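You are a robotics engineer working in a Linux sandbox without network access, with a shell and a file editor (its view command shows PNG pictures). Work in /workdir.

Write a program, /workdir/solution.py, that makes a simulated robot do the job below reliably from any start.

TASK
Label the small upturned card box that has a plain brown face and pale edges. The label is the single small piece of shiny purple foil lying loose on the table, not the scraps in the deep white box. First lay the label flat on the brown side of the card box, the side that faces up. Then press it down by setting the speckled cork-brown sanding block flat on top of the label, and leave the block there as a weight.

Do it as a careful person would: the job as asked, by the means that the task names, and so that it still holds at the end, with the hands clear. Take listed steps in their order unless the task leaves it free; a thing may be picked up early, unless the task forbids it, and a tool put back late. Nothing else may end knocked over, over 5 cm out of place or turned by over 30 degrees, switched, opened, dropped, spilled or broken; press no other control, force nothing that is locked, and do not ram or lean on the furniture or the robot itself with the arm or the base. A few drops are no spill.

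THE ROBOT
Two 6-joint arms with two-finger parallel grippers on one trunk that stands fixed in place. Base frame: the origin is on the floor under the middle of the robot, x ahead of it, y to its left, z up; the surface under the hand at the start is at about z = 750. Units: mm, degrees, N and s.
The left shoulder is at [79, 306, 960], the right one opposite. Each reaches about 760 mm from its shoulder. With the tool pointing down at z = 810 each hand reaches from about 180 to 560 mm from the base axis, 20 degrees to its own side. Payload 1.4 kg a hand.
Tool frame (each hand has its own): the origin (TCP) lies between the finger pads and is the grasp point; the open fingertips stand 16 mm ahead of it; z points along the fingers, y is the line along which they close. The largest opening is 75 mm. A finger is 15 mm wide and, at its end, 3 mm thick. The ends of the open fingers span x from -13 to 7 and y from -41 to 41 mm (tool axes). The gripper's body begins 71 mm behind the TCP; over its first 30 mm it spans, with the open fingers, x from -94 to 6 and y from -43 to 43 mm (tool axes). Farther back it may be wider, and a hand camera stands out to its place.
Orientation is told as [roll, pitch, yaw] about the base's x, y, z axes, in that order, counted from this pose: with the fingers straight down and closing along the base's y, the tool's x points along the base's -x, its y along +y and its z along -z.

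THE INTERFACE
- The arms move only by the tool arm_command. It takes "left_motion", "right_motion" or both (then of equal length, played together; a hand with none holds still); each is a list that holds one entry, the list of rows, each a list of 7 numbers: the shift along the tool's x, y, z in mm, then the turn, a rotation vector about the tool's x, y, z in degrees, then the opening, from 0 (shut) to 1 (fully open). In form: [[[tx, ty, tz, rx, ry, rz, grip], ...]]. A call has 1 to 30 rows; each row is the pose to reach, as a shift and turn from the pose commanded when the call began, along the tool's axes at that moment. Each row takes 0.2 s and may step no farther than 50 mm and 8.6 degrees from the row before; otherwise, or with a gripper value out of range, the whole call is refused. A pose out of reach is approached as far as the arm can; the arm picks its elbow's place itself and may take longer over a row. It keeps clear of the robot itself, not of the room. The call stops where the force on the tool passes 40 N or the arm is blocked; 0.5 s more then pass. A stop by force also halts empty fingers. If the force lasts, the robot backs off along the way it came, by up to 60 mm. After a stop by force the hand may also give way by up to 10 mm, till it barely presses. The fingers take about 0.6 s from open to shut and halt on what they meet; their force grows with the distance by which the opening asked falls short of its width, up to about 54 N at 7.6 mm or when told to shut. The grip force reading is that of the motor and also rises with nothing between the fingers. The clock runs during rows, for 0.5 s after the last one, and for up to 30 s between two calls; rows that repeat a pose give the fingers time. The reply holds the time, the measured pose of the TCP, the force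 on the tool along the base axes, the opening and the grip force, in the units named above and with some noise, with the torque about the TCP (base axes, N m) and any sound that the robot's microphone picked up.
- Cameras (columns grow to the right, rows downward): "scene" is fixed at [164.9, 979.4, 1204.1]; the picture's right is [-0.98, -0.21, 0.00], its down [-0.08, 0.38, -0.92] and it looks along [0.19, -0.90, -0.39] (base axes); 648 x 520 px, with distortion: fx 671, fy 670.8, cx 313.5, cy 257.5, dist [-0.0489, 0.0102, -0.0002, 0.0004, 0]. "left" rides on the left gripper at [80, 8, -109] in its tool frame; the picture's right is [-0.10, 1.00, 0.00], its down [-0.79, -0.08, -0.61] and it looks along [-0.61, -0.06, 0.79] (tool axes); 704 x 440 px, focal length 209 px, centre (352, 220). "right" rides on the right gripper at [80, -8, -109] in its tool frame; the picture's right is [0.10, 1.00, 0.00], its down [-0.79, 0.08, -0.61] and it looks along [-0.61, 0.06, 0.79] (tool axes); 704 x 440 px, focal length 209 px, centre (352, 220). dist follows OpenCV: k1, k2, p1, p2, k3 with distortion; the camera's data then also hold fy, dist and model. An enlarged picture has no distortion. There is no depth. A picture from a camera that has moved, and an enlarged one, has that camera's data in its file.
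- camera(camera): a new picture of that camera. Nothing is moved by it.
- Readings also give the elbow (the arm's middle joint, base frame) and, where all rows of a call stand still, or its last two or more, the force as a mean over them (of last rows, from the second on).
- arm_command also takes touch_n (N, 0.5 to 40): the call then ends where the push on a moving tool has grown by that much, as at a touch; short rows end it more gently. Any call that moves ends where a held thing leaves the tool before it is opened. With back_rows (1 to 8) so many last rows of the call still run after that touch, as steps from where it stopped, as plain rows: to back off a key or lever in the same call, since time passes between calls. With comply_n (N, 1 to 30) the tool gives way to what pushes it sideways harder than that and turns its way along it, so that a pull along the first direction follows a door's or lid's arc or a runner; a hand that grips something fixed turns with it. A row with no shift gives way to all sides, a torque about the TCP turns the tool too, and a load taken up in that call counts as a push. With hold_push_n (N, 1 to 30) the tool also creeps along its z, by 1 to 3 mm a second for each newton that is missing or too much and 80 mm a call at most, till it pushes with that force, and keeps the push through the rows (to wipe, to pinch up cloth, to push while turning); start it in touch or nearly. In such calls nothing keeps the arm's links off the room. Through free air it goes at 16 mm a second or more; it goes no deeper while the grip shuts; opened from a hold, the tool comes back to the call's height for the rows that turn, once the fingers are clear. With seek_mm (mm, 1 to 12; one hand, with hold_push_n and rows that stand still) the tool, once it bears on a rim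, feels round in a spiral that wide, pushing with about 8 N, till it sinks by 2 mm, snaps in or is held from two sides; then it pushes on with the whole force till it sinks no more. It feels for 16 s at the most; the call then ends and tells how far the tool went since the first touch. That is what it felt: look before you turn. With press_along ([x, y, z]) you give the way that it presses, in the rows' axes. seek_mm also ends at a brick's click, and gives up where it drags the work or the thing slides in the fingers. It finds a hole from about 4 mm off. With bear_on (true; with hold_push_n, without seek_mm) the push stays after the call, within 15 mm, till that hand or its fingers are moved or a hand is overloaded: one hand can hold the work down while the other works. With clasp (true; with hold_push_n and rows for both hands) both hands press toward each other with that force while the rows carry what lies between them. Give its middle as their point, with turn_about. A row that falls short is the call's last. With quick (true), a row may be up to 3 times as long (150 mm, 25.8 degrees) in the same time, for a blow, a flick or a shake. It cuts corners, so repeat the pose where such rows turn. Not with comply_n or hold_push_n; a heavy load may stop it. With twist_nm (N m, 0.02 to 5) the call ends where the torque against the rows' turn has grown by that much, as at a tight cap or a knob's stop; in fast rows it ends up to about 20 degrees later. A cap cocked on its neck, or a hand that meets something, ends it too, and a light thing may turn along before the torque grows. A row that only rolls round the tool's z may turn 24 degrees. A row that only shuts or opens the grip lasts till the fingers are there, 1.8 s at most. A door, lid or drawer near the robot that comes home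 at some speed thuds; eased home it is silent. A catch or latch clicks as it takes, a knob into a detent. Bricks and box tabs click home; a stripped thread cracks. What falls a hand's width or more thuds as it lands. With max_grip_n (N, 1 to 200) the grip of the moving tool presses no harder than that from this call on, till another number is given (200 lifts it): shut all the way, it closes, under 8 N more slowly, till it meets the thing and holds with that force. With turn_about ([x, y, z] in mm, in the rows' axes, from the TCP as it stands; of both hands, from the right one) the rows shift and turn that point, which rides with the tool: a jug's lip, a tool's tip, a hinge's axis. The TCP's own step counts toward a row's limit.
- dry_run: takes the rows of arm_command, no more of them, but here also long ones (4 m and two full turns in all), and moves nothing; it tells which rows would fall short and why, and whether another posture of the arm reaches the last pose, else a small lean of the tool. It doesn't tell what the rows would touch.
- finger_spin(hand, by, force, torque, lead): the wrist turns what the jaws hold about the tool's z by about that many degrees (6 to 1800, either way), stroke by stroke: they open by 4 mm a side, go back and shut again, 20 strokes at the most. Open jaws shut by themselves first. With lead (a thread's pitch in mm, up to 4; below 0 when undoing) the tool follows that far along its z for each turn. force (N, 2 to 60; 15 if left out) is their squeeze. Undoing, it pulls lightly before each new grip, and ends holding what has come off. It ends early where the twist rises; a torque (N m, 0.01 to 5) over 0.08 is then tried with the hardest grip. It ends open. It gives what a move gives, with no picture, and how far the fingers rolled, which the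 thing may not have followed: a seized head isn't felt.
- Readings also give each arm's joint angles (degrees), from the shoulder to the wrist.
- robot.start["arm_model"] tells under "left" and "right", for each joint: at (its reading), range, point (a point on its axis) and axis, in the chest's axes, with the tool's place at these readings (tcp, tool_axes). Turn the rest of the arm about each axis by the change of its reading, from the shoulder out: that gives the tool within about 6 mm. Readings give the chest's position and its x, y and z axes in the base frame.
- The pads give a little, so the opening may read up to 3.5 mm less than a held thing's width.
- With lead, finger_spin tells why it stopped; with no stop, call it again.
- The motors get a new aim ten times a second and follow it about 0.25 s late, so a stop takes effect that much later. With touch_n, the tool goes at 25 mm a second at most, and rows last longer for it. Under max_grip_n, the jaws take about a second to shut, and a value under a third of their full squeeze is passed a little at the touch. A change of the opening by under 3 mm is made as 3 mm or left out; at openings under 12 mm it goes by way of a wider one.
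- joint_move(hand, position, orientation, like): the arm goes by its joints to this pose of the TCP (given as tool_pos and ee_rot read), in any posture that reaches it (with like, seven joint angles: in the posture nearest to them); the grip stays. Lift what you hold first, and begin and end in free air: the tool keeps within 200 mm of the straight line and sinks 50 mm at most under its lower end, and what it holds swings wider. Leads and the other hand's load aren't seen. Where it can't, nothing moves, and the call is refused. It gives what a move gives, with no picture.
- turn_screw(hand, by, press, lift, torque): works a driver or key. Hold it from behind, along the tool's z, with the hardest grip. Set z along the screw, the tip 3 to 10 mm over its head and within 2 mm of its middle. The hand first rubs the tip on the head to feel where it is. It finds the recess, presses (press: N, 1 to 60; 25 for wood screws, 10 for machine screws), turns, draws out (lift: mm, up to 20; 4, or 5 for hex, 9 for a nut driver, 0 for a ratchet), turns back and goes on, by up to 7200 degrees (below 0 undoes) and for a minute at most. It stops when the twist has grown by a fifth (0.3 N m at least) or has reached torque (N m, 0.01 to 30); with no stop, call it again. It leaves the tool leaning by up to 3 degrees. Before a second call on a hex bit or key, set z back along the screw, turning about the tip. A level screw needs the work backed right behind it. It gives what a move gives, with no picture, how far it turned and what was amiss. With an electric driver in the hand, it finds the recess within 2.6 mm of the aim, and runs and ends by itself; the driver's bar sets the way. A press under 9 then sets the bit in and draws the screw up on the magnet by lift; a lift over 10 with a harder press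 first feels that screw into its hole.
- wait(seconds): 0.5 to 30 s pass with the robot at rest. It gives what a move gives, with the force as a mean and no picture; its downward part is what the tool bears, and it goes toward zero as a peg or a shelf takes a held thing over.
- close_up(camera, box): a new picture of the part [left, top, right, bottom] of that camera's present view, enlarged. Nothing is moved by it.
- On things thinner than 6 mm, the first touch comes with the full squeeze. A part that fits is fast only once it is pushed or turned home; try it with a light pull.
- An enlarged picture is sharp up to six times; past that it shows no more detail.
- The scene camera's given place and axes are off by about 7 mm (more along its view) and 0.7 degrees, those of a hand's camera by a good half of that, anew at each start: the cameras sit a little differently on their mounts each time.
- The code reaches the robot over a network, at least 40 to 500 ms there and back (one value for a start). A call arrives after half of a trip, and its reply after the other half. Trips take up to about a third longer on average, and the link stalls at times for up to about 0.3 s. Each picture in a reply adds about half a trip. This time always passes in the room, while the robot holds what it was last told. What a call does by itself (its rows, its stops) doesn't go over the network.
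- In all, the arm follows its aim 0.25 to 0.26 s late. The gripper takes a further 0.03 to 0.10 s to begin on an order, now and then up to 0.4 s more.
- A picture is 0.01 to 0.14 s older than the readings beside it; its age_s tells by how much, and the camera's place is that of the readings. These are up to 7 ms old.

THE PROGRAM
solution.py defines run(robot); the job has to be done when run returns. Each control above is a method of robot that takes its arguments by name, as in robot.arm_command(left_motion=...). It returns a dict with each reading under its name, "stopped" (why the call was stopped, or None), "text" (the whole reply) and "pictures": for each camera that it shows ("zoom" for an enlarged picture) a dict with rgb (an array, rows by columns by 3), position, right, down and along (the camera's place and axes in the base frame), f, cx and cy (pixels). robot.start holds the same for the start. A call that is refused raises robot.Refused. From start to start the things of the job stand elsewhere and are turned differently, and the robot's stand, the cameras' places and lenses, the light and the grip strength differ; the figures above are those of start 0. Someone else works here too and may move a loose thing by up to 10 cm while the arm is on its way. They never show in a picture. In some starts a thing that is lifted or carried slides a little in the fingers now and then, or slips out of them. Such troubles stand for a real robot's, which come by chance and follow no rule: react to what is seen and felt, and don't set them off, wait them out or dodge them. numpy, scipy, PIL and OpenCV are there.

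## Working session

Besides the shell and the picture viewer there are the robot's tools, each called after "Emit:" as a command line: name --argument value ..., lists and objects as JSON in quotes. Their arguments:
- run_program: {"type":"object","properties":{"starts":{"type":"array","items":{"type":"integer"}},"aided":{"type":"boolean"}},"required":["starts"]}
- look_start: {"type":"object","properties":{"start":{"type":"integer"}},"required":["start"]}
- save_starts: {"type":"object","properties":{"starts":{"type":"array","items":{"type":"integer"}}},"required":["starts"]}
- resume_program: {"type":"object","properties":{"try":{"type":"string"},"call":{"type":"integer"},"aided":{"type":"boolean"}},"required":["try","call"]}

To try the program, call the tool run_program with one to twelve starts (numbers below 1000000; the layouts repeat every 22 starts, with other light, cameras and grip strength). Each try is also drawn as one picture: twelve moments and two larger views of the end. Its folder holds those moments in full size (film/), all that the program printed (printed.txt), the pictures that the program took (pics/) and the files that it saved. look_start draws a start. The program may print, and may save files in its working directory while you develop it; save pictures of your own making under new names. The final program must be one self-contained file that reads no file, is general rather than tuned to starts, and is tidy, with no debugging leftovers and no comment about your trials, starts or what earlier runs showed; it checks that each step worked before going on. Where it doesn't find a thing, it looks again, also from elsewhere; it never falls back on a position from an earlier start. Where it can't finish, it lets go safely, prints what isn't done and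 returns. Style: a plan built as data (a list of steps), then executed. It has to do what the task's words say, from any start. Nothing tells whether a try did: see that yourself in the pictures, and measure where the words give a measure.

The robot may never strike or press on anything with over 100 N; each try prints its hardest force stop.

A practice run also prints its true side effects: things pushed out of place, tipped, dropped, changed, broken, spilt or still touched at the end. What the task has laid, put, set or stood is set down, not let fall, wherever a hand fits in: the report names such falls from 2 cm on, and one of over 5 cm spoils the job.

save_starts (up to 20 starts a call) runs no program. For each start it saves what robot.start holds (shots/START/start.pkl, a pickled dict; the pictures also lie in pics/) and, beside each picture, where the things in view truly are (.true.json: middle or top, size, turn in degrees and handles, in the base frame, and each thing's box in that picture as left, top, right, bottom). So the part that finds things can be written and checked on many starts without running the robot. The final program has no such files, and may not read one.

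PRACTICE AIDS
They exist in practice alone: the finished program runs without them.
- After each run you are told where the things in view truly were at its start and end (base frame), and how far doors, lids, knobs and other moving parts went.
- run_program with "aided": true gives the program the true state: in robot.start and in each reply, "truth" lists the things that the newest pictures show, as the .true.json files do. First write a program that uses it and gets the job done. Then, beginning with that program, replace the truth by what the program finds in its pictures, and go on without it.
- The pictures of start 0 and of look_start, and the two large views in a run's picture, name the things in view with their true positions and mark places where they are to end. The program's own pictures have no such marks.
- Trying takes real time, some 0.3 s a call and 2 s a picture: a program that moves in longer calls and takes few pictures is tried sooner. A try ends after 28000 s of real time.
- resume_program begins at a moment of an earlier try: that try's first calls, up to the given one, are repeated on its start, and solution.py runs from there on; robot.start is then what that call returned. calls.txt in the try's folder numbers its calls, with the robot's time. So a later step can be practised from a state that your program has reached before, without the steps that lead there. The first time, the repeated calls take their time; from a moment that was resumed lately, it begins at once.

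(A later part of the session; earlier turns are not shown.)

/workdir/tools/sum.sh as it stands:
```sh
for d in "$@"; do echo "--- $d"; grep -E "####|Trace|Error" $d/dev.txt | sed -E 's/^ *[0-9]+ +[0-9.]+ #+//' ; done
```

```bash
cd /workdir; for s in 50 51 45; do echo == $s; grep -B4 -A1 '!!!!! .*block' runs/044_start$s/dev.txt | sed -E 's/ sd .*//; s/ foil\[.* o[0-9.]+//; s/ labe\[.*\| b/ b/' | cut -c1-170; done
```

```text
== 50
164 277.1 r LOOK  card[-2.9  6.   0.6] sand[-2.3  1.2  0.4] b [-1.7 -1.1  1.8]
165 280.2 r move [ 349.7 -129.1  864. ] y-10 p0 v36 err [ 0.1  0.4  0.1] dy0.3 F [ 4.   2.4 -0.1] w75.1 
166 282.0 r move [ 349.7 -129.1  794. ] y-11 p0 v22 err [-0.7 -0.6 -1. ] dy-0.1 F [-0.7  1.2  1.6] w75.1 
167 282.0 r LOOK  sand[ 0.  -0.1 -0.1]  | b [-1.7 -1.2  3.1]
167 282.0 ####!!!!! bring the block within reach Setback('the sanding block has gone from under the hand')
168 284.3 r move [ 349.1 -130.   864. ] y-11 p0 v22 err [ 0.1 -0.6 -0.7] dy-0.2 F [ 1.4  0.3 -1.7] w75.1 
== 51
199 329.1 l move [ 428.4   54.3  794. ] y-21 p0 v22 err [-0.9 -1.6  4. ] dy0.1 F [ 1.7  0.2  1. ] w74.8 
200 330.2 l move [ 428.4   54.3  794. ] y-21 p0 v10 err [-0.5 -0.2  1.2] dy0.2 F [ 0.8 -0.7  1. ] w74.8 
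201 330.2 l LOOK  sand[ 0.7 -6.4 -1. ]  | b [-2.1 -0.4  3.3]
202 333.7 l move [ 429.9   56.   760. ] y-21 p0 v5 err [ 0.3 -1.9  6.5] dy0.1 F [-0.1 -0.8  0.6] w74.8 
202 333.7 ####!!!!! pick up the block Setback('the fingers met something beside the sanding block')
203 335.9 l move [ 430.2   54.1  864. ] y-21 p0 v22 err [ 0.5  0.5  6.9] dy-0.1 F [-9.4  6.6 -2.4] w74.8 
== 45
158 251.7 r LOOK  card[ 6.2 -3.3 -2.3] sand[-4.7 -5.2 -1.5] b [-3.6 -1.6  5.2]
159 257.6 r move [ 388.7 -169.5  864. ] y-67 p0 v36 err [-0.  -0.4  0.8] dy-0.1 F [ 3.2  0.   0.4] w74.9 
160 259.5 r move [ 388.7 -169.5  794. ] y-66 p0 v22 err [-1.5  0.3 -0.2] dy0.3 F [-0.6  0.6  1.2] w74.9 
161 259.5 r LOOK  sand[-1.6 -1.9 -2.7]  | b [-3.4 -1.6  4.5]
161 259.5 ####!!!!! bring the block within reach Setback('the sanding block has gone from under the hand')
162 262.2 r move [ 386.9 -170.2  864. ] y-66 p0 v22 err [-1.8  2.4  1.7] dy0.1 F [-0.7  0.3 -2.1] w74.9 
--
205 343.6 l LOOK  card[ 1.7 -7.8 -0.5] sand[ 1.1 -9.7 -1.4]  | b [-1.  -0.   1.7]
206 346.9 l move [321.1 -33.7 760. ] y-0 p0 v5 err [-0.6  0.9  0.2] dy0.1 F [-1.3  0.9  2. ] w74.9 
207 349.1 l grip 50.0 w 61.4 F 1.5 [320.4 -32.4 759.7] sand[324.0, -22.0, 765.0] y-179.0 ft[750.0, 780.0]
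208 351.1 l move [320.4 -32.4 779.7] y-0 p0 v5 err [-0.5  1.2 -1.8] dy0.0 F [-0.2  0.  -2.5] w61.4 sand[323.0, -22.0, 782.0] y-179.0 ft[767.0, 798.0]
209 353.8 ####!!!!! pick up the block Setback('the left arm was stopped: stopped in row 7 (left hand): the held thing left the tool; the commanded pose is now the measure
211 355.4 l grip 75.0 w 74.6 F -0.4 [320.  -30.5 870.4] sand[322.0, -3.0, 765.0] y-171.0 ft[750.0, 780.0]
```

```bash
cd /workdir && ls && wc -l src/*.py && cat tools/build.sh && cat src/a_head.py src/b_arm.py
```

```text
__pycache__
pics
runs
shots
solution.py
src
src_v1
src_v2
src_v3
start0
tools
view
  130 src/a_head.py
  305 src/b_arm.py
  339 src/c_vision.py
  459 src/d_job.py
 1233 total
#!/bin/sh
cd /workdir
cat src/a_head.py src/b_arm.py src/c_vision.py src/d_job.py > solution.py
[ "$1" = dev ] && cat tools/dev.py $2 >> solution.py
python3 -m py_compile solution.py && wc -l solution.py
"""Label the upturned card box with the purple foil and weigh the label down with the sanding block.

The left hand does the job. The right hand only brings a thing nearer if the left cannot reach it.
Lengths are in mm and angles in degrees, in the base frame unless said otherwise.
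"""
from collections import namedtuple

import cv2
import numpy as np
from scipy.spatial.transform import Rotation

Thing = namedtuple("Thing", "name length width height")
Place = namedtuple("Place", "xy yaw z")  # middle, direction of the long side, height of what it lies on
Hold = namedtuple("Hold", "offset turn below")  # a thing's place as seen from the fingertips that hold it

BOX = Thing("card box", 120.0, 92.0, 69.0)
BLOCK = Thing("sanding block", 110.0, 62.0, 30.0)
LABEL = Thing("label", 68.0, 48.0, 6.0)
PALE_EDGE = 2.0  # width of the rim round the box's brown face

TABLE_Z = 750.0
BOX_TOP = TABLE_Z + BOX.height
TRAVEL_Z = BOX_TOP + 45.0
WORK_AREA = np.array([[130.0, -420.0], [670.0, 660.0]])

OPEN, SHUT = 75.0, 0.4  # openings; with the foil between them the fingers stay wider than SHUT
TIP_AHEAD = 16.0  # from the TCP to the ends of the fingers


class Setback(Exception):
    """A step did not have the effect that it should have had."""


# ---------------------------------------------------------------- geometry

def rotation(vector):
    return Rotation.from_rotvec(vector, degrees=True).as_matrix()


def rotation_vector(matrix):
    return Rotation.from_matrix(matrix).as_rotvec(degrees=True)


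def spin(angle):
    return rotation([0.0, 0.0, angle])


def pointing_down(yaw, pitch=0.0, roll=0.0):
    """Tool axes. The camera looks along `yaw`; a pitch swings the fingers that way, a roll lifts the left one."""
    return spin(yaw) @ rotation([roll, 0.0, 0.0]) @ rotation([0.0, -pitch, 0.0]) @ np.diag([-1.0, 1.0, -1.0])


def axes_of(picture):
    return Rotation.from_matrix(np.column_stack([picture[key] for key in ("right", "down", "along")])).as_matrix()


def direction(angle):
    return np.array([np.cos(np.radians(angle)), np.sin(np.radians(angle))])


def bearing(vector):
    return np.degrees(np.arctan2(vector[1], vector[0]))


def wrap(angle, period=360.0):
    return (angle + period / 2) % period - period / 2


def distance(a, b):
    return float(np.linalg.norm(np.subtract(a, b)))


def rectangle(place, length, width, height=0.0):
    """Corners of a level rectangle that lies `height` above a place."""
    along, across = direction(place.yaw) * length / 2, direction(place.yaw + 90) * width / 2
    return np.array([[*(place.xy + i * along + j * across), place.z + height]
                     for i, j in ((1, 1), (-1, 1), (-1, -1), (1, -1))])


def cuboid(thing, place):
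    return np.vstack([rectangle(place, thing.length, thing.width, h) for h in (thing.height, 0.0)])


def offset_in(place, xy):
    """Points as seen from a place: along and across its long side."""
    return (np.asarray(xy) - place.xy) @ spin(place.yaw)[:2, :2]


def moved(place, offset, turn=0.0):
    """The place that lies at this offset from another, in the other's own axes."""
    return Place(place.xy + spin(place.yaw)[:2, :2] @ offset, place.yaw + turn, place.z)


def carried(place, before, after):
    """Where a thing is once the rectangle on which it lies has gone from one place to another."""
    after = Place(after.xy, before.yaw + wrap(after.yaw - before.yaw, 180), place.z)
    return moved(after, offset_in(before, place.xy), place.yaw - before.yaw)


def held_place(hand, hold):
    return moved(hand, hold.offset, hold.turn)._replace(z=hand.z - hold.below)


def hand_place(place, hold, near_yaw):
    """Where the fingertips are when they hold a thing at this place; of the two yaws, the nearer one."""
    yaw = near_yaw + wrap(place.yaw - hold.turn - near_yaw, 180)
    return moved(Place(place.xy, yaw, place.z + hold.below), np.negative(hold.offset))


def above(place, height=0.0):
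    return np.array([*place.xy, place.z + height])


def hull(points):
    return points[cv2.convexHull(points.astype(np.float32), returnPoints=False)[:, 0]]


def beyond(polygon, points):
    """Signed distance of each point from each side of a convex polygon, positive outside."""
    sides = np.roll(polygon, -1, axis=0) - polygon
    normals = sides[:, ::-1] * [1, -1] / np.linalg.norm(sides, axis=1)[:, None]
    normals *= np.sign(((polygon - polygon.mean(axis=0)) * normals).sum(axis=1))[:, None]
    return points @ normals.T - (polygon * normals).sum(axis=1)


def gap(one, other):
    """Room between two convex polygons; negative where they overlap."""
    return max(beyond(one, other).min(axis=0).max(), beyond(other, one).min(axis=0).max())


# ---------------------------------------------------------------- arms

class Linkage:
    """Forward and inverse kinematics of one arm, up to the point between its fingertips."""

    # kept from each joint's ends; an arm whose elbow is almost straight follows its rows badly
    MARGINS = np.array([[3.0, -3.0], [3.0, -3.0], [39.0, -18.0], [2.0, -2.0], [3.0, -3.0], [4.0, -4.0]])

    def __init__(self, model, chest):
        self.used = [i for i, (low, high) in enumerate(model["range"]) if high > low]
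        self.home = np.array(model["at"])[self.used]
        self.range = np.array(model["range"])[self.used] + self.MARGINS
        self.points = np.array(model["point"])[self.used] + chest
        axes = np.array(model["axis"])[self.used]
        self.axes = axes / np.linalg.norm(axes, axis=1)[:, None]
        self.tool = Rotation.from_matrix(np.transpose(model["tool_axes"])).as_matrix()
        self.tip = np.array(model["tcp"]) + chest + TIP_AHEAD * self.tool[:, 2]
        self.foot = self.points[0, :2]

    def _chain(self, joints):
        turn, shift, axes, points = np.eye(3), np.zeros(3), [], []
        for axis, point, own in zip(self.axes, self.points, rotation(self.axes * (joints - self.home)[:, None])):
            axes.append(turn @ axis)
            points.append(turn @ point + shift)
            turn, shift = turn @ own, shift + turn @ (point - own @ point)
        return turn @ self.tip + shift, turn @ self.tool, np.array(axes), np.array(points)

    def pose(self, joints):
        return self._chain(joints)[:2]

    def heading(self, joints):
        """Bearing of the upright plane in which the arm bends."""
        return joints[0] * self.axes[0, 2]

    def solve(self, position, axes, seed):
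        """Joint angles for a pose, or None if the arm has none."""
        joints = np.array(seed, float)
        for _ in range(40):
            at, facing, joint_axes, points = self._chain(joints)
            error = np.r_[position - at, rotation_vector(axes @ facing.T)]
            if np.abs(error).max() < 1e-3:
                return wrap(joints)
            jacobian = np.vstack([np.radians(np.cross(joint_axes, at - points)).T, joint_axes.T])
            step = np.linalg.lstsq(jacobian, error, rcond=None)[0]
            joints += step * min(1.0, 25.0 / np.abs(step).max())
        return None

    def allows(self, joints):
        return joints is not None and bool(((joints > self.range[:, 0]) & (joints < self.range[:, 1])).all())


# How far a hand's bias may change between two pictures: mostly, at worst, and as it seems when its load slides.
DRIFT, JUMP, SLIDING = (0.3, 0.3, 1.2), (1.0, 1.0, 4.0), (3.0, 3.0, 15.0)


class Calibration:
    """How a hand and its camera truly lie against the readings, learnt from the hand's own pictures."""

    def __init__(self, picture, position, axes):
        self.bias = np.zeros(3)  # lean about the arm's heading, lean across it, height
        self.spread = np.diag([3.0, 3.5, 5.0]) ** 2
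        self.twist, self.twist_spread = 0.0, 4.0 ** 2  # turn about the vertical
        self.sightings = {}
        self.nominal_mount = axes.T @ (picture["position"] - position)
        self.mount_shifts = []
        self.camera_axes = axes.T @ axes_of(picture)

    @property
    def mount(self):
        return self.nominal_mount + (np.median(self.mount_shifts, axis=0) if self.mount_shifts else 0.0)

    def error(self, heading, bias=None):
        """Shift, and turn about the fingertips, that lead from a read pose to the true one."""
        bias = self.bias if bias is None else bias
        return np.array([0.0, 0.0, bias[2]]), spin(self.twist) @ rotation(spin(heading) @ [bias[0], bias[1], 0.0])

    def learn_height(self, read_z, true_z):
        gain = self.spread[:, 2] / (self.spread[2, 2] + DRIFT[2] ** 2)
        self.bias = self.bias + gain * (true_z - read_z - self.bias[2])
        self.spread = self.spread - np.outer(gain, self.spread[2])
        self.bias[2] = true_z - read_z

    def learn_twist(self, thing, hand_xy, place):
        """A thing that stays put must seem to move against the hand; any angle between the two is the twist."""
        seen = spin(-self.twist)[:2, :2] @ (place.xy - hand_xy)
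        now = hand_xy, seen, place.yaw - self.twist
        before = self.sightings.setdefault(thing, now)
        moved, seemed = hand_xy - before[0], before[1] - seen
        span = np.linalg.norm(moved)
        if span < 50 and abs(np.linalg.norm(seemed) - span) < 8:
            return
        self.sightings[thing] = now
        if abs(np.linalg.norm(seemed) - span) < 5 + 0.04 * span and abs(wrap(now[2] - before[2], 180)) < 3:
            noise = np.degrees(4.0 / span) ** 2 + 1.0
            surprise = wrap(bearing(moved) - bearing(seemed) - self.twist)
            if surprise ** 2 < 9 * (self.twist_spread + noise):
                gain = self.twist_spread / (self.twist_spread + noise)
                self.twist += gain * surprise
                self.twist_spread *= 1 - gain


class Arm:
    """One arm with its fingers pointing down. Its poses are the calibrated ones of the point between the tips."""

    FAST, CARRY, SLOW, CREEP = 36.0, 22.0, 10.0, 5.0  # largest step of a row
    NEAREST = 205.0  # least x of the fingertips
    FRICTION = np.array([0.2, 0.7, 0.42, 0.32, 0.15, 0.32])  # how far a joint trails its aim
    SAG = np.array([0.0, -0.1, 0.1, -0.1, 0.0, -0.05])
    STIFFNESS = 350.0  # push of the soft arm for each mm that it is held up, times its reach
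    LEVEL = -0.6  # roll at which the two fingertips bear about alike

    def __init__(self, robot, side):
        self.robot, self.side = robot, side
        self.linkage = Linkage(robot.start["arm_model"][side], np.array(robot.start["chest position"]))
        self._take(robot.start)
        self.aim = self.joints.copy()
        self.opening, self.pitch, self.roll = OPEN, 0.0, self.LEVEL
        self.roll_step = 0.0
        self.load, self.hold = None, None
        self.white = None
        self.calibration = Calibration(robot.start["pictures"][side], *self.linkage.pose(self.joints))

    def _read(self, position, axes, coarse):
        fine = self.linkage.solve(position, axes, coarse)
        self.joints = coarse if fine is None else fine

    def _take(self, reply):
        axes = Rotation.from_euler("xyz", reply[f"{self.side}_ee_rot"], degrees=True).as_matrix() @ pointing_down(0)
        self._read(reply[f"{self.side}_tool_pos"] + TIP_AHEAD * axes[:, 2], axes,
                   np.array(reply[f"{self.side}_joint angles"])[self.linkage.used])
        self.width = reply[f"{self.side}_grip_width"]

    def pose(self, joints=None, bias=None):
        joints = self.joints if joints is None else joints
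        position, axes = self.linkage.pose(joints)
        shift, turn = self.calibration.error(self.linkage.heading(joints), bias)
        return position + shift, turn @ axes

    @property
    def position(self):
        return self.pose()[0]

    @property
    def yaw(self):
        position, axes = self.pose()
        return self._unwound(position, bearing(axes[:, 1]) - 90)

    @property
    def place(self):
        return Place(self.position[:2], self.yaw, self.position[2])

    @property
    def travel_z(self):
        """Height at which the hand and its load pass over the box and what lies on it."""
        return TRAVEL_Z + (0.0 if self.load is None else self.hold.below)

    def heading(self, position):
        return bearing(position[:2] - self.linkage.foot)

    def _unwound(self, position, yaw):
        """The yaw as the wrist reaches it, counted on from the arm's heading."""
        return self.heading(position) + wrap(yaw - self.heading(position))

    def _solve(self, position, axes, seed):
        for _ in range(2):
            if seed is not None:
                shift, turn = self.calibration.error(self.linkage.heading(seed))
                seed = self.linkage.solve(position - shift, turn.T @ axes, seed)
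        return seed

    def reaches(self, position, yaw, pitch=None):
        """Whether the arm has this pose, with the hand and its camera clear of the robot's own stand."""
        ahead, aside = direction(yaw)
        if position[0] < self.NEAREST + 25 * abs(aside) + 70 * max(0.0, -ahead):
            return False
        axes = pointing_down(yaw, self.pitch if pitch is None else pitch)
        return self.linkage.allows(self._solve(np.array(position, float), axes, self.linkage.home))

    def within_reach(self, position, yaw):
        """The position, drawn toward the middle of the arm's range as far as it has to be."""
        inward = np.r_[direction(bearing(self.linkage.foot + [300.0, 0.0] - position[:2])), 0.0]
        for back in np.arange(0.0, 300.0, 10.0):
            if self.reaches(position + back * inward, yaw):
                return position + back * inward
        raise Setback(f"the {self.side} arm cannot get near {np.round(position)}")

    def _play(self, aims, openings):
        """Send joint aims as rows of tool poses."""
        for first in range(0, len(aims), 30):
            position, axes = self.linkage.pose(self.aim)
            rows = []
            for aim, opening in zip(aims[first:first + 30], openings[first:first + 30]):
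                to, facing = self.linkage.pose(aim)
                shift = to - position - TIP_AHEAD * (facing - axes)[:, 2]
                rows.append(np.r_[axes.T @ shift, rotation_vector(axes.T @ facing), opening / OPEN].tolist())
            reply = self.robot.arm_command(**{f"{self.side}_motion": [rows]})
            self._take(reply)
            self.aim, self.opening = aim, opening
            if reply["stopped"]:
                self.aim = self.joints.copy()
                raise Setback(f"the {self.side} arm was stopped: {reply['stopped']}")
            if "out of reach" in reply["text"]:
                self.aim = min(aims, key=lambda aim: distance(aim, self.joints))
                raise Setback(f"the {self.side} arm fell short of a pose")

    def move(self, position, yaw=None, pace=FAST):
        """Go in a straight line, leading each joint by as much as it trails; tell the joint angles of the goal."""
        goal, (start, axes), start_yaw = np.array(position, float), self.pose(), self.yaw
        turn = 0.0 if yaw is None else self._unwound(goal, yaw) - start_yaw
        lean = rotation_vector(axes @ pointing_down(start_yaw, self.pitch, self.roll).T)
        swing = abs(turn) + np.linalg.norm(lean)
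        count = int(np.ceil(1.5 * max(distance(start, goal) / pace, swing / min(6.5, pace / 4), 1.0)))
        lead = np.clip(self.aim - self.joints - self.SAG, -1.6 * self.FRICTION, 1.6 * self.FRICTION)
        joints, anchor, slack = self.joints, self.joints, self.joints + self.SAG + lead
        aims = list(np.linspace(self.aim, slack, 1 + int(np.abs(slack - self.aim).max() / 2.5))[1:])
        for share in np.linspace(0, 1, count + 1)[1:]:
            share = share * share * (3 - 2 * share)
            facing = rotation((1 - share) * lean) @ pointing_down(start_yaw + share * turn, self.pitch, self.roll)
            joints = self._solve(start + share * (goal - start), facing, joints)
            if joints is None:
                raise Setback(f"the {self.side} arm cannot reach {np.round(goal)}")
            way = np.sign(joints - anchor) * (np.abs(joints - anchor) > 0.06)
            lead = np.where(way != 0, way * np.maximum(self.FRICTION, way * lead * (count < 5)), lead)
            anchor = np.where(way != 0, joints, anchor)
            aims.append(joints + self.SAG + lead)
        self._play(aims + aims[-1:], [self.opening] * (len(aims) + 1))
        return joints

    def _fly(self, position, yaw, pace):
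        """Move through free air, where a large error can only mean that the robot's aim is not the one kept here."""
        joints = self.move(self.within_reach(position, yaw), yaw, pace)
        (goal, facing), (at, axes) = self.pose(joints), self.pose()
        if distance(at, goal) > 6 or np.linalg.norm(rotation_vector(axes @ facing.T)) > 2:
            self.aim = self.aim + self.joints - joints

    def rise(self):
        here = self.place
        if here.z < self.travel_z - 6:
            self._fly([*here.xy, self.travel_z], here.yaw, self.CARRY)

    def travel(self, position, yaw, upright=False):
        """Rise, then go as near as the arm can to a position at the height of travel or over it."""
        self.rise()
        if upright and self.load is None:
            self.pitch = 0.0
        self._fly([*position[:2], max(position[2], self.travel_z)], yaw, self.CARRY if self.load else self.FAST)

    def settle(self, position, yaw, pace=SLOW):
        """Move, then correct if the readings are well off."""
        self.move(position, yaw, pace)
        for _ in range(2):
            if distance(self.position, position) > 4:
                self.move(position, yaw, self.SLOW)

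    def touch_lightly(self, hand, search=14.0, step=1.5):
        """Sink at a place in small steps until the tips no longer keep up, which has to be near its height."""
        self.move(above(hand, search), hand.yaw, self.CREEP)
        lead, lags = self.aim - self.joints, [0.0]
        position, axes = self.pose()
        for depth in np.arange(step, 2 * search, step):
            joints = self._solve(position - [0.0, 0.0, depth], axes, self.joints)
            self._play([joints + lead], [self.opening])
            lags.append(self.position[2] - (position[2] - depth))
            steps, rise = (3, 2.0) if depth < search - 4 else (2, 0.75)  # high up it takes more to be sure
            if lags[-1] - min(lags[-1 - steps:]) > rise * step:
                return
        raise Setback(f"the {self.side} hand did not touch down at the height of {hand.z:.0f}")

    def depth_for(self, hand, push):
        """How far below a surface the tips have to aim in order to push on it with about so many newtons."""
        return max(4.0, push * distance(hand.xy, self.linkage.foot) / self.STIFFNESS)

    def bear_down(self, hand, push, search=12.0):
        """Sink at a place until the tips stay so far above their aim that they push as hard as asked."""
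        lag = self.depth_for(hand, push)
        for depth in np.arange(lag, lag + search, 2.5):
            self.move(above(hand, -depth), hand.yaw, self.CREEP)
            if self.position[2] > hand.z + search:
                break
            if self.position[2] - (hand.z - depth) > lag:
                return
            hand = hand._replace(xy=self.position[:2])  # a sideways pull would tilt the hand
        raise Setback(f"the {self.side} hand did not come to bear at the height of {hand.z:.0f}")

    def ease(self, finger):
        """From the next move on, bear less on the left (1) or right (-1) finger; by less if it was the other last."""
        self.roll_step = finger * (0.3 if finger * self.roll_step < -0.1 else 0.55)
        self.roll = np.clip(self.roll + self.roll_step, -3.0, 2.0)

    def grip(self, *openings):
        """Take the fingers through these openings, one after the other."""
        self._play([self.aim] * (len(openings) + 1), [*openings, openings[-1]])

    def let_go(self, *openings):
        self.load, self.hold = None, None
        self.grip(*openings)

    def look(self):
        """A picture of the hand's camera, whose place also tells where the arm has come to rest."""
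        picture = self.robot.camera(camera=self.side)["pictures"][self.side]
        axes = axes_of(picture) @ self.calibration.camera_axes.T
        self._read(picture["position"] - axes @ self.calibration.nominal_mount, axes, self.joints)
        return View(self, picture)
```

```bash
cd /workdir && cat src/c_vision.py
```

```text
# ---------------------------------------------------------------- seeing

def grown(mask, radius):
    disc = cv2.getStructuringElement(cv2.MORPH_ELLIPSE, (2 * radius + 1, 2 * radius + 1))
    return cv2.dilate(mask.astype(np.uint8), disc) > 0


def shrunk(mask, radius):
    return ~grown(~mask, radius)


def table_grid(cell):
    """Points all over the work area, as rows along x and columns along y."""
    return np.stack(np.meshgrid(*(np.arange(*span, cell) for span in WORK_AREA.T), indexing="ij"), axis=-1)


class View:
    """A picture of a hand's camera, sorted into colours, with the geometry to measure in it."""

    FINGERTIP = (6.5, 1.9, -0.5)  # the corner that the camera sees: tool x, y beyond the opening, z

    def __init__(self, arm, picture):
        self.arm, self.joints = arm, arm.joints
        self.focal, self.centre = picture["f"], np.array([picture["cx"], picture["cy"]])
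        self.shape = picture["rgb"].shape[:2]
        rgb = cv2.GaussianBlur(picture["rgb"].astype(np.float32), (0, 0), 0.8) + 2
        rgb /= self._white(rgb)
        red, green, blue = np.log(rgb).transpose(2, 0, 1)
        self.brightness = rgb.max(axis=2)
        self.purple = (red - green > 0.3) & (blue - green > 0.3) & (self.brightness > 0.1)
        self.brown = ((red - blue > 0.45) & (red - green > 0.19) & (red - green < 0.52) & (green - blue > 0.12)
                      & (green - blue < 0.75) & (self.brightness > 0.3))
        self.pale = (np.abs(red - blue) < 0.45) & (self.brightness > 0.38) & ~self.purple
        self.cloth = self.pale & (np.abs(red - blue) < 0.22) & (np.abs(red - green) < 0.12)
        self.dark = (self.brightness <= 0.38) & (np.abs(red - blue) < 0.45) & ~self.purple
        grain = cv2.medianBlur(cv2.cornerMinEigenVal(red, 7), 5)
        self.speckled = self.brown & (grain > 0.018 ** 2) & ~grown(self.purple, 7)
        self.hidden = self.dark.copy()
        if arm.load is None and arm.width > OPEN - 2:
            self._learn_mount()

    def hide(self, thing, place):
        """Leave out of account the part of the picture that a thing covers."""
        self.hidden |= grown(self.region(cuboid(thing, place)), 8)

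    def _white(self, rgb):
        """Colour of the tablecloth, against which all other colours are judged."""
        samples = self.sample(rgb, table_grid(10.0), TABLE_Z).reshape(-1, 3)
        samples = samples[samples.min(axis=1) > 25]
        tint = np.log(samples[:, :2] / samples[:, 1:])
        samples = samples[(np.abs(tint - [-0.04, 0.0]) < 0.15).all(axis=1)]
        if len(samples) > 60:
            self.arm.white = np.median(samples[samples[:, 1] > 0.65 * np.percentile(samples[:, 1], 95)], axis=0)
        return np.percentile(rgb, 85, axis=(0, 1)) if self.arm.white is None else self.arm.white

    def camera(self, bias=None):
        position, axes = self.arm.pose(self.joints, bias)
        return position + axes @ self.arm.calibration.mount, axes @ self.arm.calibration.camera_axes

    def project(self, points, bias=None):
        origin, axes = self.camera(bias)
        local = (np.asarray(points) - origin) @ axes
        return self.centre + self.focal * local[..., :2] / np.maximum(local[..., 2:], 1.0)

    def on_level(self, pixels, z):
        """Where the lines of sight through these pixels meet a level plane."""
        origin, axes = self.camera()
        rays = np.c_[(pixels - self.centre) / self.focal, np.ones(len(pixels))] @ axes.T
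        return origin[:2] + rays[:, :2] * (z - origin[2]) / np.minimum(rays[:, 2:], -1e-3)

    def sample(self, image, grid, z):
        """The image as a map from above, of a level plane; 0 where the picture does not show it."""
        pixels = self.project(np.dstack([grid, np.full(grid.shape[:2], z)])).astype(np.float32)
        return cv2.remap(image.astype(np.float32), np.clip(pixels, -9, 9999), None, cv2.INTER_LINEAR)

    def region(self, points):
        """Mask of what a convex body with these corners covers."""
        mask = np.zeros(self.shape, np.uint8)
        cv2.fillConvexPoly(mask, np.int32(np.round(np.clip(hull(self.project(points)), -9999, 9999))), 1)
        return mask > 0

    def _learn_mount(self):
        """Find how the camera sits on the hand from where it sees the two fingertips."""
        calibration, equations, values = self.arm.calibration, [], []
        right, down, along = calibration.camera_axes.T
        for side in (-1, 1):
            x, outward, z = self.FINGERTIP
            tip = np.array([x, side * (self.arm.width / 2 + outward), z]) - calibration.nominal_mount
            pixel = self._fingertip(self.centre + self.focal * np.array([tip @ right, tip @ down]) / (tip @ along))
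            if pixel is None:
                return
            for axis, slope in zip((right, down), (pixel - self.centre) / self.focal):
                equations.append(axis - slope * along)
                values.append(equations[-1] @ tip)
        shift = np.linalg.lstsq(np.array(equations), np.array(values), rcond=None)[0]
        if np.linalg.norm(shift) < 15 and np.abs(np.array(equations) @ shift - values).max() < 0.8:
            calibration.mount_shifts.append(shift)

    def _fingertip(self, near, reach=26, zoom=4):
        """The point of the dark finger that rises into a window round `near`, if it stands out clearly."""
        left, top = np.int32(near) - reach
        window = np.s_[top:top + 2 * reach, left:left + 2 * reach]
        light = cv2.resize(np.where(self.purple, 1.0, self.brightness)[window], None, fx=zoom, fy=zoom,
                           interpolation=cv2.INTER_CUBIC)
        level = 0.5 * (np.percentile(light[-8 * zoom:], 8) + np.percentile(light, 60))
        labels = cv2.connectedComponents((light < level).astype(np.uint8), connectivity=4)[1]
        rising = labels[-1][labels[-1] > 0]
        if level < 0.3 or not len(rising):
            return None
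        rows, columns = np.nonzero(labels == np.bincount(rising).argmax())
        end, neck = columns[rows < rows.min() + 2 * zoom], columns[rows < rows.min() + 9 * zoom]
        if not 2 * zoom < rows.min() < (2 * reach - 10) * zoom or np.ptp(end) > 8 * zoom or np.ptp(neck) > 17 * zoom:
            return None
        return np.array([left, top]) + (np.array([end.mean(), rows.min() - 0.5]) + 0.5) / zoom - 0.5


def outline_points(thing, place):
    """Corners of the part of a thing that shows as one brown patch."""
    if thing is BOX:
        return rectangle(place, BOX.length - 2 * PALE_EDGE, BOX.width - 2 * PALE_EDGE, BOX.height)
    return cuboid(thing, place)


def likely_places(view, thing, patch, z, count=5, cell=4.0):
    """Places where a map from above shows a patch of the size of the thing's top."""
    grid = table_grid(cell)
    votes = np.where(patch | view.purple & (thing is BOX), 1.0, -1.0)
    seen = view.sample(np.where(view.hidden, 0.0, votes), grid, z + thing.height)
    span = np.arange(-88.0, 89.0, cell)
    around = np.stack(np.meshgrid(span, span, indexing="ij"), axis=-1)
    yaws, scores = np.arange(0.0, 180.0, 7.5), []
    for yaw in yaws:
        out = (np.abs(offset_in(Place(0.0, yaw, z), around)) - [thing.length / 2, thing.width / 2]).max(axis=-1)
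        inside, ring = out < -2, (out > 2) & (out < 14)
        kernel = inside / inside.sum() - 0.7 * ring / ring.sum()
        scores.append(cv2.filter2D(seen, -1, kernel, borderType=cv2.BORDER_CONSTANT))
    best, best_yaw = np.max(scores, axis=0), yaws[np.argmax(scores, axis=0)]
    camera = view.camera()[0]
    best[np.linalg.norm(grid - camera[:2], axis=-1) > 3 * (camera[2] - z - thing.height)] = 0  # seen too aslant
    for _ in range(count):
        index = np.unravel_index(best.argmax(), best.shape)
        if best[index] < 0.5:
            return
        yield Place(grid[index], best_yaw[index], z)
        best[np.linalg.norm(grid - grid[index], axis=-1) < 45] = 0


Fit = namedtuple("Fit", "place bias spread support doubt")


def fit_outline(view, thing, patch, edge, guess, play):
    """Fit the thing's outline, and with it the hand's bias, to the edge of the patch found at `guess`.

    `play` is how far the bias may have changed since it was learnt: lean about and across the heading, height.
    `support` is the share of the outline that lies on that edge, `doubt` the share in plain view that does not.
    """
    calibration = view.arm.calibration
    labels = cv2.connectedComponents(patch.astype(np.uint8), connectivity=4)[1]
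    covered = np.bincount(labels[view.region(outline_points(thing, guess)) & patch], minlength=1)
    if covered.max() < 150:
        return None
    patch = np.isin(labels, np.flatnonzero(covered > 0.15 * covered.max()))
    contours = cv2.findContours(patch.astype(np.uint8), cv2.RETR_EXTERNAL, cv2.CHAIN_APPROX_NONE)[0]
    points = np.vstack(contours)[:, 0]
    points = points[edge[points[:, 1], points[:, 0]]].astype(float)
    origin, axes = view.camera()
    per_mm = view.focal / max(40.0, ([*guess.xy, guess.z + thing.height] - origin) @ axes[:, 2])

    def outline(state):
        return hull(view.project(outline_points(thing, Place(state[:2], state[2], guess.z)), state[3:]))

    def misfit(state, chosen):
        return beyond(outline(state), chosen).max(axis=1) + 0.45

    start = np.r_[guess.xy, guess.yaw, calibration.bias]
    prior = np.diag([30.0 ** -2, 30.0 ** -2, 20.0 ** -2, 0, 0, 0])
    prior[3:, 3:] = np.linalg.inv(calibration.spread + np.diag(play) ** 2)
    state, noise = start.copy(), 0.35 if thing is BOX else 1.2 if guess.z == TABLE_Z else 3.5
    for gate in (14, 11, 8, 6, 4, 3, 2, 1.5, 1.5):
        gate = max(gate * per_mm, 2.0, min(3 * noise, 5.0))
        chosen = points[np.abs(misfit(state, points)) < gate]
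        if len(chosen) < 30:
            return None
        errors = misfit(state, chosen)
        slopes = np.column_stack([(misfit(state + 0.01 * unit, chosen) - errors) / 0.01 for unit in np.eye(6)])
        weights = 16 / (len(chosen) * max(noise, gate / 6) ** 2) / (1 + (3 * errors / gate) ** 2)
        information = slopes.T @ (weights[:, None] * slopes) + prior
        state = state - np.linalg.solve(information, slopes.T @ (weights * errors) + prior @ (state - start))

    place, corners = Place(state[:2], state[2], guess.z), outline(state)
    if np.abs(corners).max() > 3000:
        return None
    rim = np.vstack([np.linspace(a, b, int(distance(a, b) / 2) + 2)
                     for a, b in zip(corners, np.roll(corners, -1, axis=0))])
    on_edge = np.linalg.norm(rim[:, None] - chosen, axis=-1).min(axis=1) < 2 + noise + 0.5 * per_mm
    pixels = np.clip(np.int32(np.round(rim)), 0, np.subtract(view.shape[::-1], 1))
    in_view = ~blind_spots(view)[pixels[:, 1], pixels[:, 0]]
    inside = np.zeros(view.shape, np.uint8)
    cv2.fillConvexPoly(inside, np.int32(corners), 1)
    inside = shrunk(inside > 0, 3) & ~grown(view.hidden | view.purple, 3)
    if not inside.any() or thing is BLOCK and view.speckled[inside].mean() < 0.2:
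        return None
    unfilled = 1 - patch[inside].mean()
    return Fit(place, state[3:], np.linalg.inv(information)[3:, 3:], on_edge.mean(),
               max((in_view & ~on_edge).mean(), unfilled))


def blind_spots(view):
    """Where an outline cannot be judged: beside what is hidden or purple, and at the picture's border."""
    blind = grown(view.hidden | view.purple, 3)
    blind[:3] = blind[-3:] = blind[:, :3] = blind[:, -3:] = True
    return blind


def fit_solid(view, thing, z, expected=None):
    """The best fit of the box or the block, or None. Where it is expected, a smaller part of its outline will do."""
    if z > TABLE_Z:  # only its speckle tells the block from the brown face under it
        patch, edge = shrunk(grown(view.speckled, 2), 2), ~blind_spots(view)
    else:
        patch, edge = view.brown, grown(view.pale, 3) & ~blind_spots(view)
    patch = grown(shrunk(patch & ~view.hidden, 1), 1)
    plays = [SLIDING] if thing is view.arm.load else [DRIFT, JUMP]
    fit = expected and expected.z == z and fit_outline(view, thing, patch, edge, expected, plays[0])
    if fit and fit.support > 0.3 and fit.doubt < 0.25 * fit.support:
        return fit
    guesses = list(likely_places(view, thing, patch, z))
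    for play in plays:
        fits = [fit_outline(view, thing, patch, edge, guess, play) for guess in guesses]
        fits = [fit for fit in fits if fit and fit.support > 0.6 and fit.doubt < 0.25]
        if fits:
            return max(fits, key=lambda fit: fit.support - fit.doubt)
    return None


def find_solid(view, thing, expected=None):
    """The place of the box or the block on the table, or None. The hand's calibration learns from it."""
    fit = fit_solid(view, thing, TABLE_Z, expected)
    if fit is None:
        return None
    calibration, hand_xy = view.arm.calibration, view.arm.pose(view.joints)[0][:2]
    calibration.bias, calibration.spread = fit.bias, fit.spread
    twist = calibration.twist
    if fit.support > 0.6:
        calibration.learn_twist(thing, hand_xy, fit.place)
    twist = calibration.twist - twist
    return Place(hand_xy + spin(twist)[:2, :2] @ (fit.place.xy - hand_xy), fit.place.yaw + twist, fit.place.z)


def lies_on(box, xy, margin=0.0):
    return bool((np.abs(offset_in(box, xy)) < [BOX.length / 2 - margin, BOX.width / 2 - margin]).all())


def find_block_on(view, box, expected=None):
    """The place of the block if it stands on the box, or None."""
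    if (view.speckled & ~view.hidden & view.region(outline_points(BOX, box))).sum() < 400:
        return None
    fit = fit_solid(view, BLOCK, BOX_TOP, expected)
    return fit.place if fit and lies_on(box, fit.place.xy) else None


Sheet = namedtuple("Sheet", "place length width outline openness")  # openness: the share of its area that it covers


def purple_patches(view):
    """Outlines of the purple patches that lie by themselves in full view; scraps among other foils do not."""
    purple = view.purple & ~view.hidden
    count, labels = cv2.connectedComponents(grown(purple, 3).astype(np.uint8))
    at_border = np.r_[labels[0], labels[-1], labels[:, 0], labels[:, -1]]
    for index in np.setdiff1d(np.flatnonzero(np.bincount(labels[purple], minlength=count) >= 30), at_border):
        patch = (labels == index) & purple
        ring = grown(patch, 9) & ~grown(patch, 4) & ~view.hidden & ~purple
        if ring.any() and (view.pale | view.brown)[ring].mean() > 0.8:
            yield hull(np.argwhere(patch)[:, ::-1]).astype(float)


def sheet_on(view, pixels, z):
    """The sheet that has this outline in the picture, if it lies at the height z."""
    outline = hull(view.on_level(pixels, z + LABEL.height)).astype(np.float32)
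    middle, sides, yaw = cv2.minAreaRect(outline)
    place = Place(np.array(middle), yaw + (90 if sides[1] > sides[0] else 0), z)
    return Sheet(place, max(sides), min(sides), outline, cv2.contourArea(outline) / (LABEL.length * LABEL.width))


def find_label(view, box, expected=None):
    """The purple sheet on the box or on the table, or None. Folds of the cloth may part it into several patches."""
    patches, sheets = list(purple_patches(view)), []
    for pixels in patches:
        z = BOX_TOP if box and lies_on(box, sheet_on(view, pixels, BOX_TOP).place.xy) else TABLE_Z
        for other in patches:
            if sheet_on(view, np.vstack([pixels, other]), z).length < 1.2 * LABEL.length:
                pixels = np.vstack([pixels, other])
        sheet = sheet_on(view, pixels, z)
        in_area = (np.clip(sheet.place.xy, *WORK_AREA) == sheet.place.xy).all()
        if in_area and sheet.width > 0.35 * LABEL.width and 0.5 < sheet.length / LABEL.length < 1.5:
            sheets.append(sheet)
    sheet = max(sheets, key=lambda sheet: sheet.openness, default=None)
    if sheet and expected and sheet.length < 0.85 * LABEL.length:  # so creased that either side may be the long one
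        if abs(wrap(sheet.place.yaw - expected.yaw, 180)) > 45:
            return sheet._replace(place=moved(sheet.place, (0.0, 0.0), 90.0), length=sheet.width, width=sheet.length)
    return sheet


def foil_beside(view, block, cell=2.0):
    """The place of the foil that shows round the block on the box, or None if there is next to none."""
    grid = table_grid(cell)
    foil = grid[(view.sample(view.purple, grid, BOX_TOP) > 0.5) & (np.linalg.norm(grid - block.xy, axis=-1) < 130)]
    return block._replace(xy=foil.mean(axis=0)) if len(foil) * cell ** 2 > 0.1 * LABEL.length * LABEL.width else None


def label_offset(view):
    """The middle of the foil round the fingertips, as seen from them, or None if there is none."""
    hand = view.arm.place
    near = view.region(cuboid(LABEL._replace(length=100.0, width=110.0), hand))
    pixels = np.argwhere(view.purple & near)[:, ::-1]
    if len(pixels) < 100:
        return None
    extent = offset_in(hand, sheet_on(view, hull(pixels).astype(float), hand.z).outline)
    return (extent.min(axis=0) + extent.max(axis=0)) / 2


def label_hold(view):
    """How the label lies between the fingertips, or None if it is not there."""
    offset = label_offset(view)
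    return None if offset is None or view.arm.width < SHUT else view.arm.hold._replace(offset=offset)


def block_hold(view):
    """How the block lies in the fingers, or None if they are empty."""
    arm = view.arm
    if abs(arm.width - (BLOCK.width - 2)) > 5:
        return None
    expected = held_place(arm.place, arm.hold)
    fit = fit_solid(view, BLOCK, expected.z, expected)
    if fit is None or distance(fit.place.xy, expected.xy) > 30:
        return arm.hold
    slid = fit.bias[2] - arm.calibration.bias[2]
    return arm.hold._replace(offset=(offset_in(arm.place, fit.place.xy)[0], 0.0), below=arm.hold.below + slid)
```

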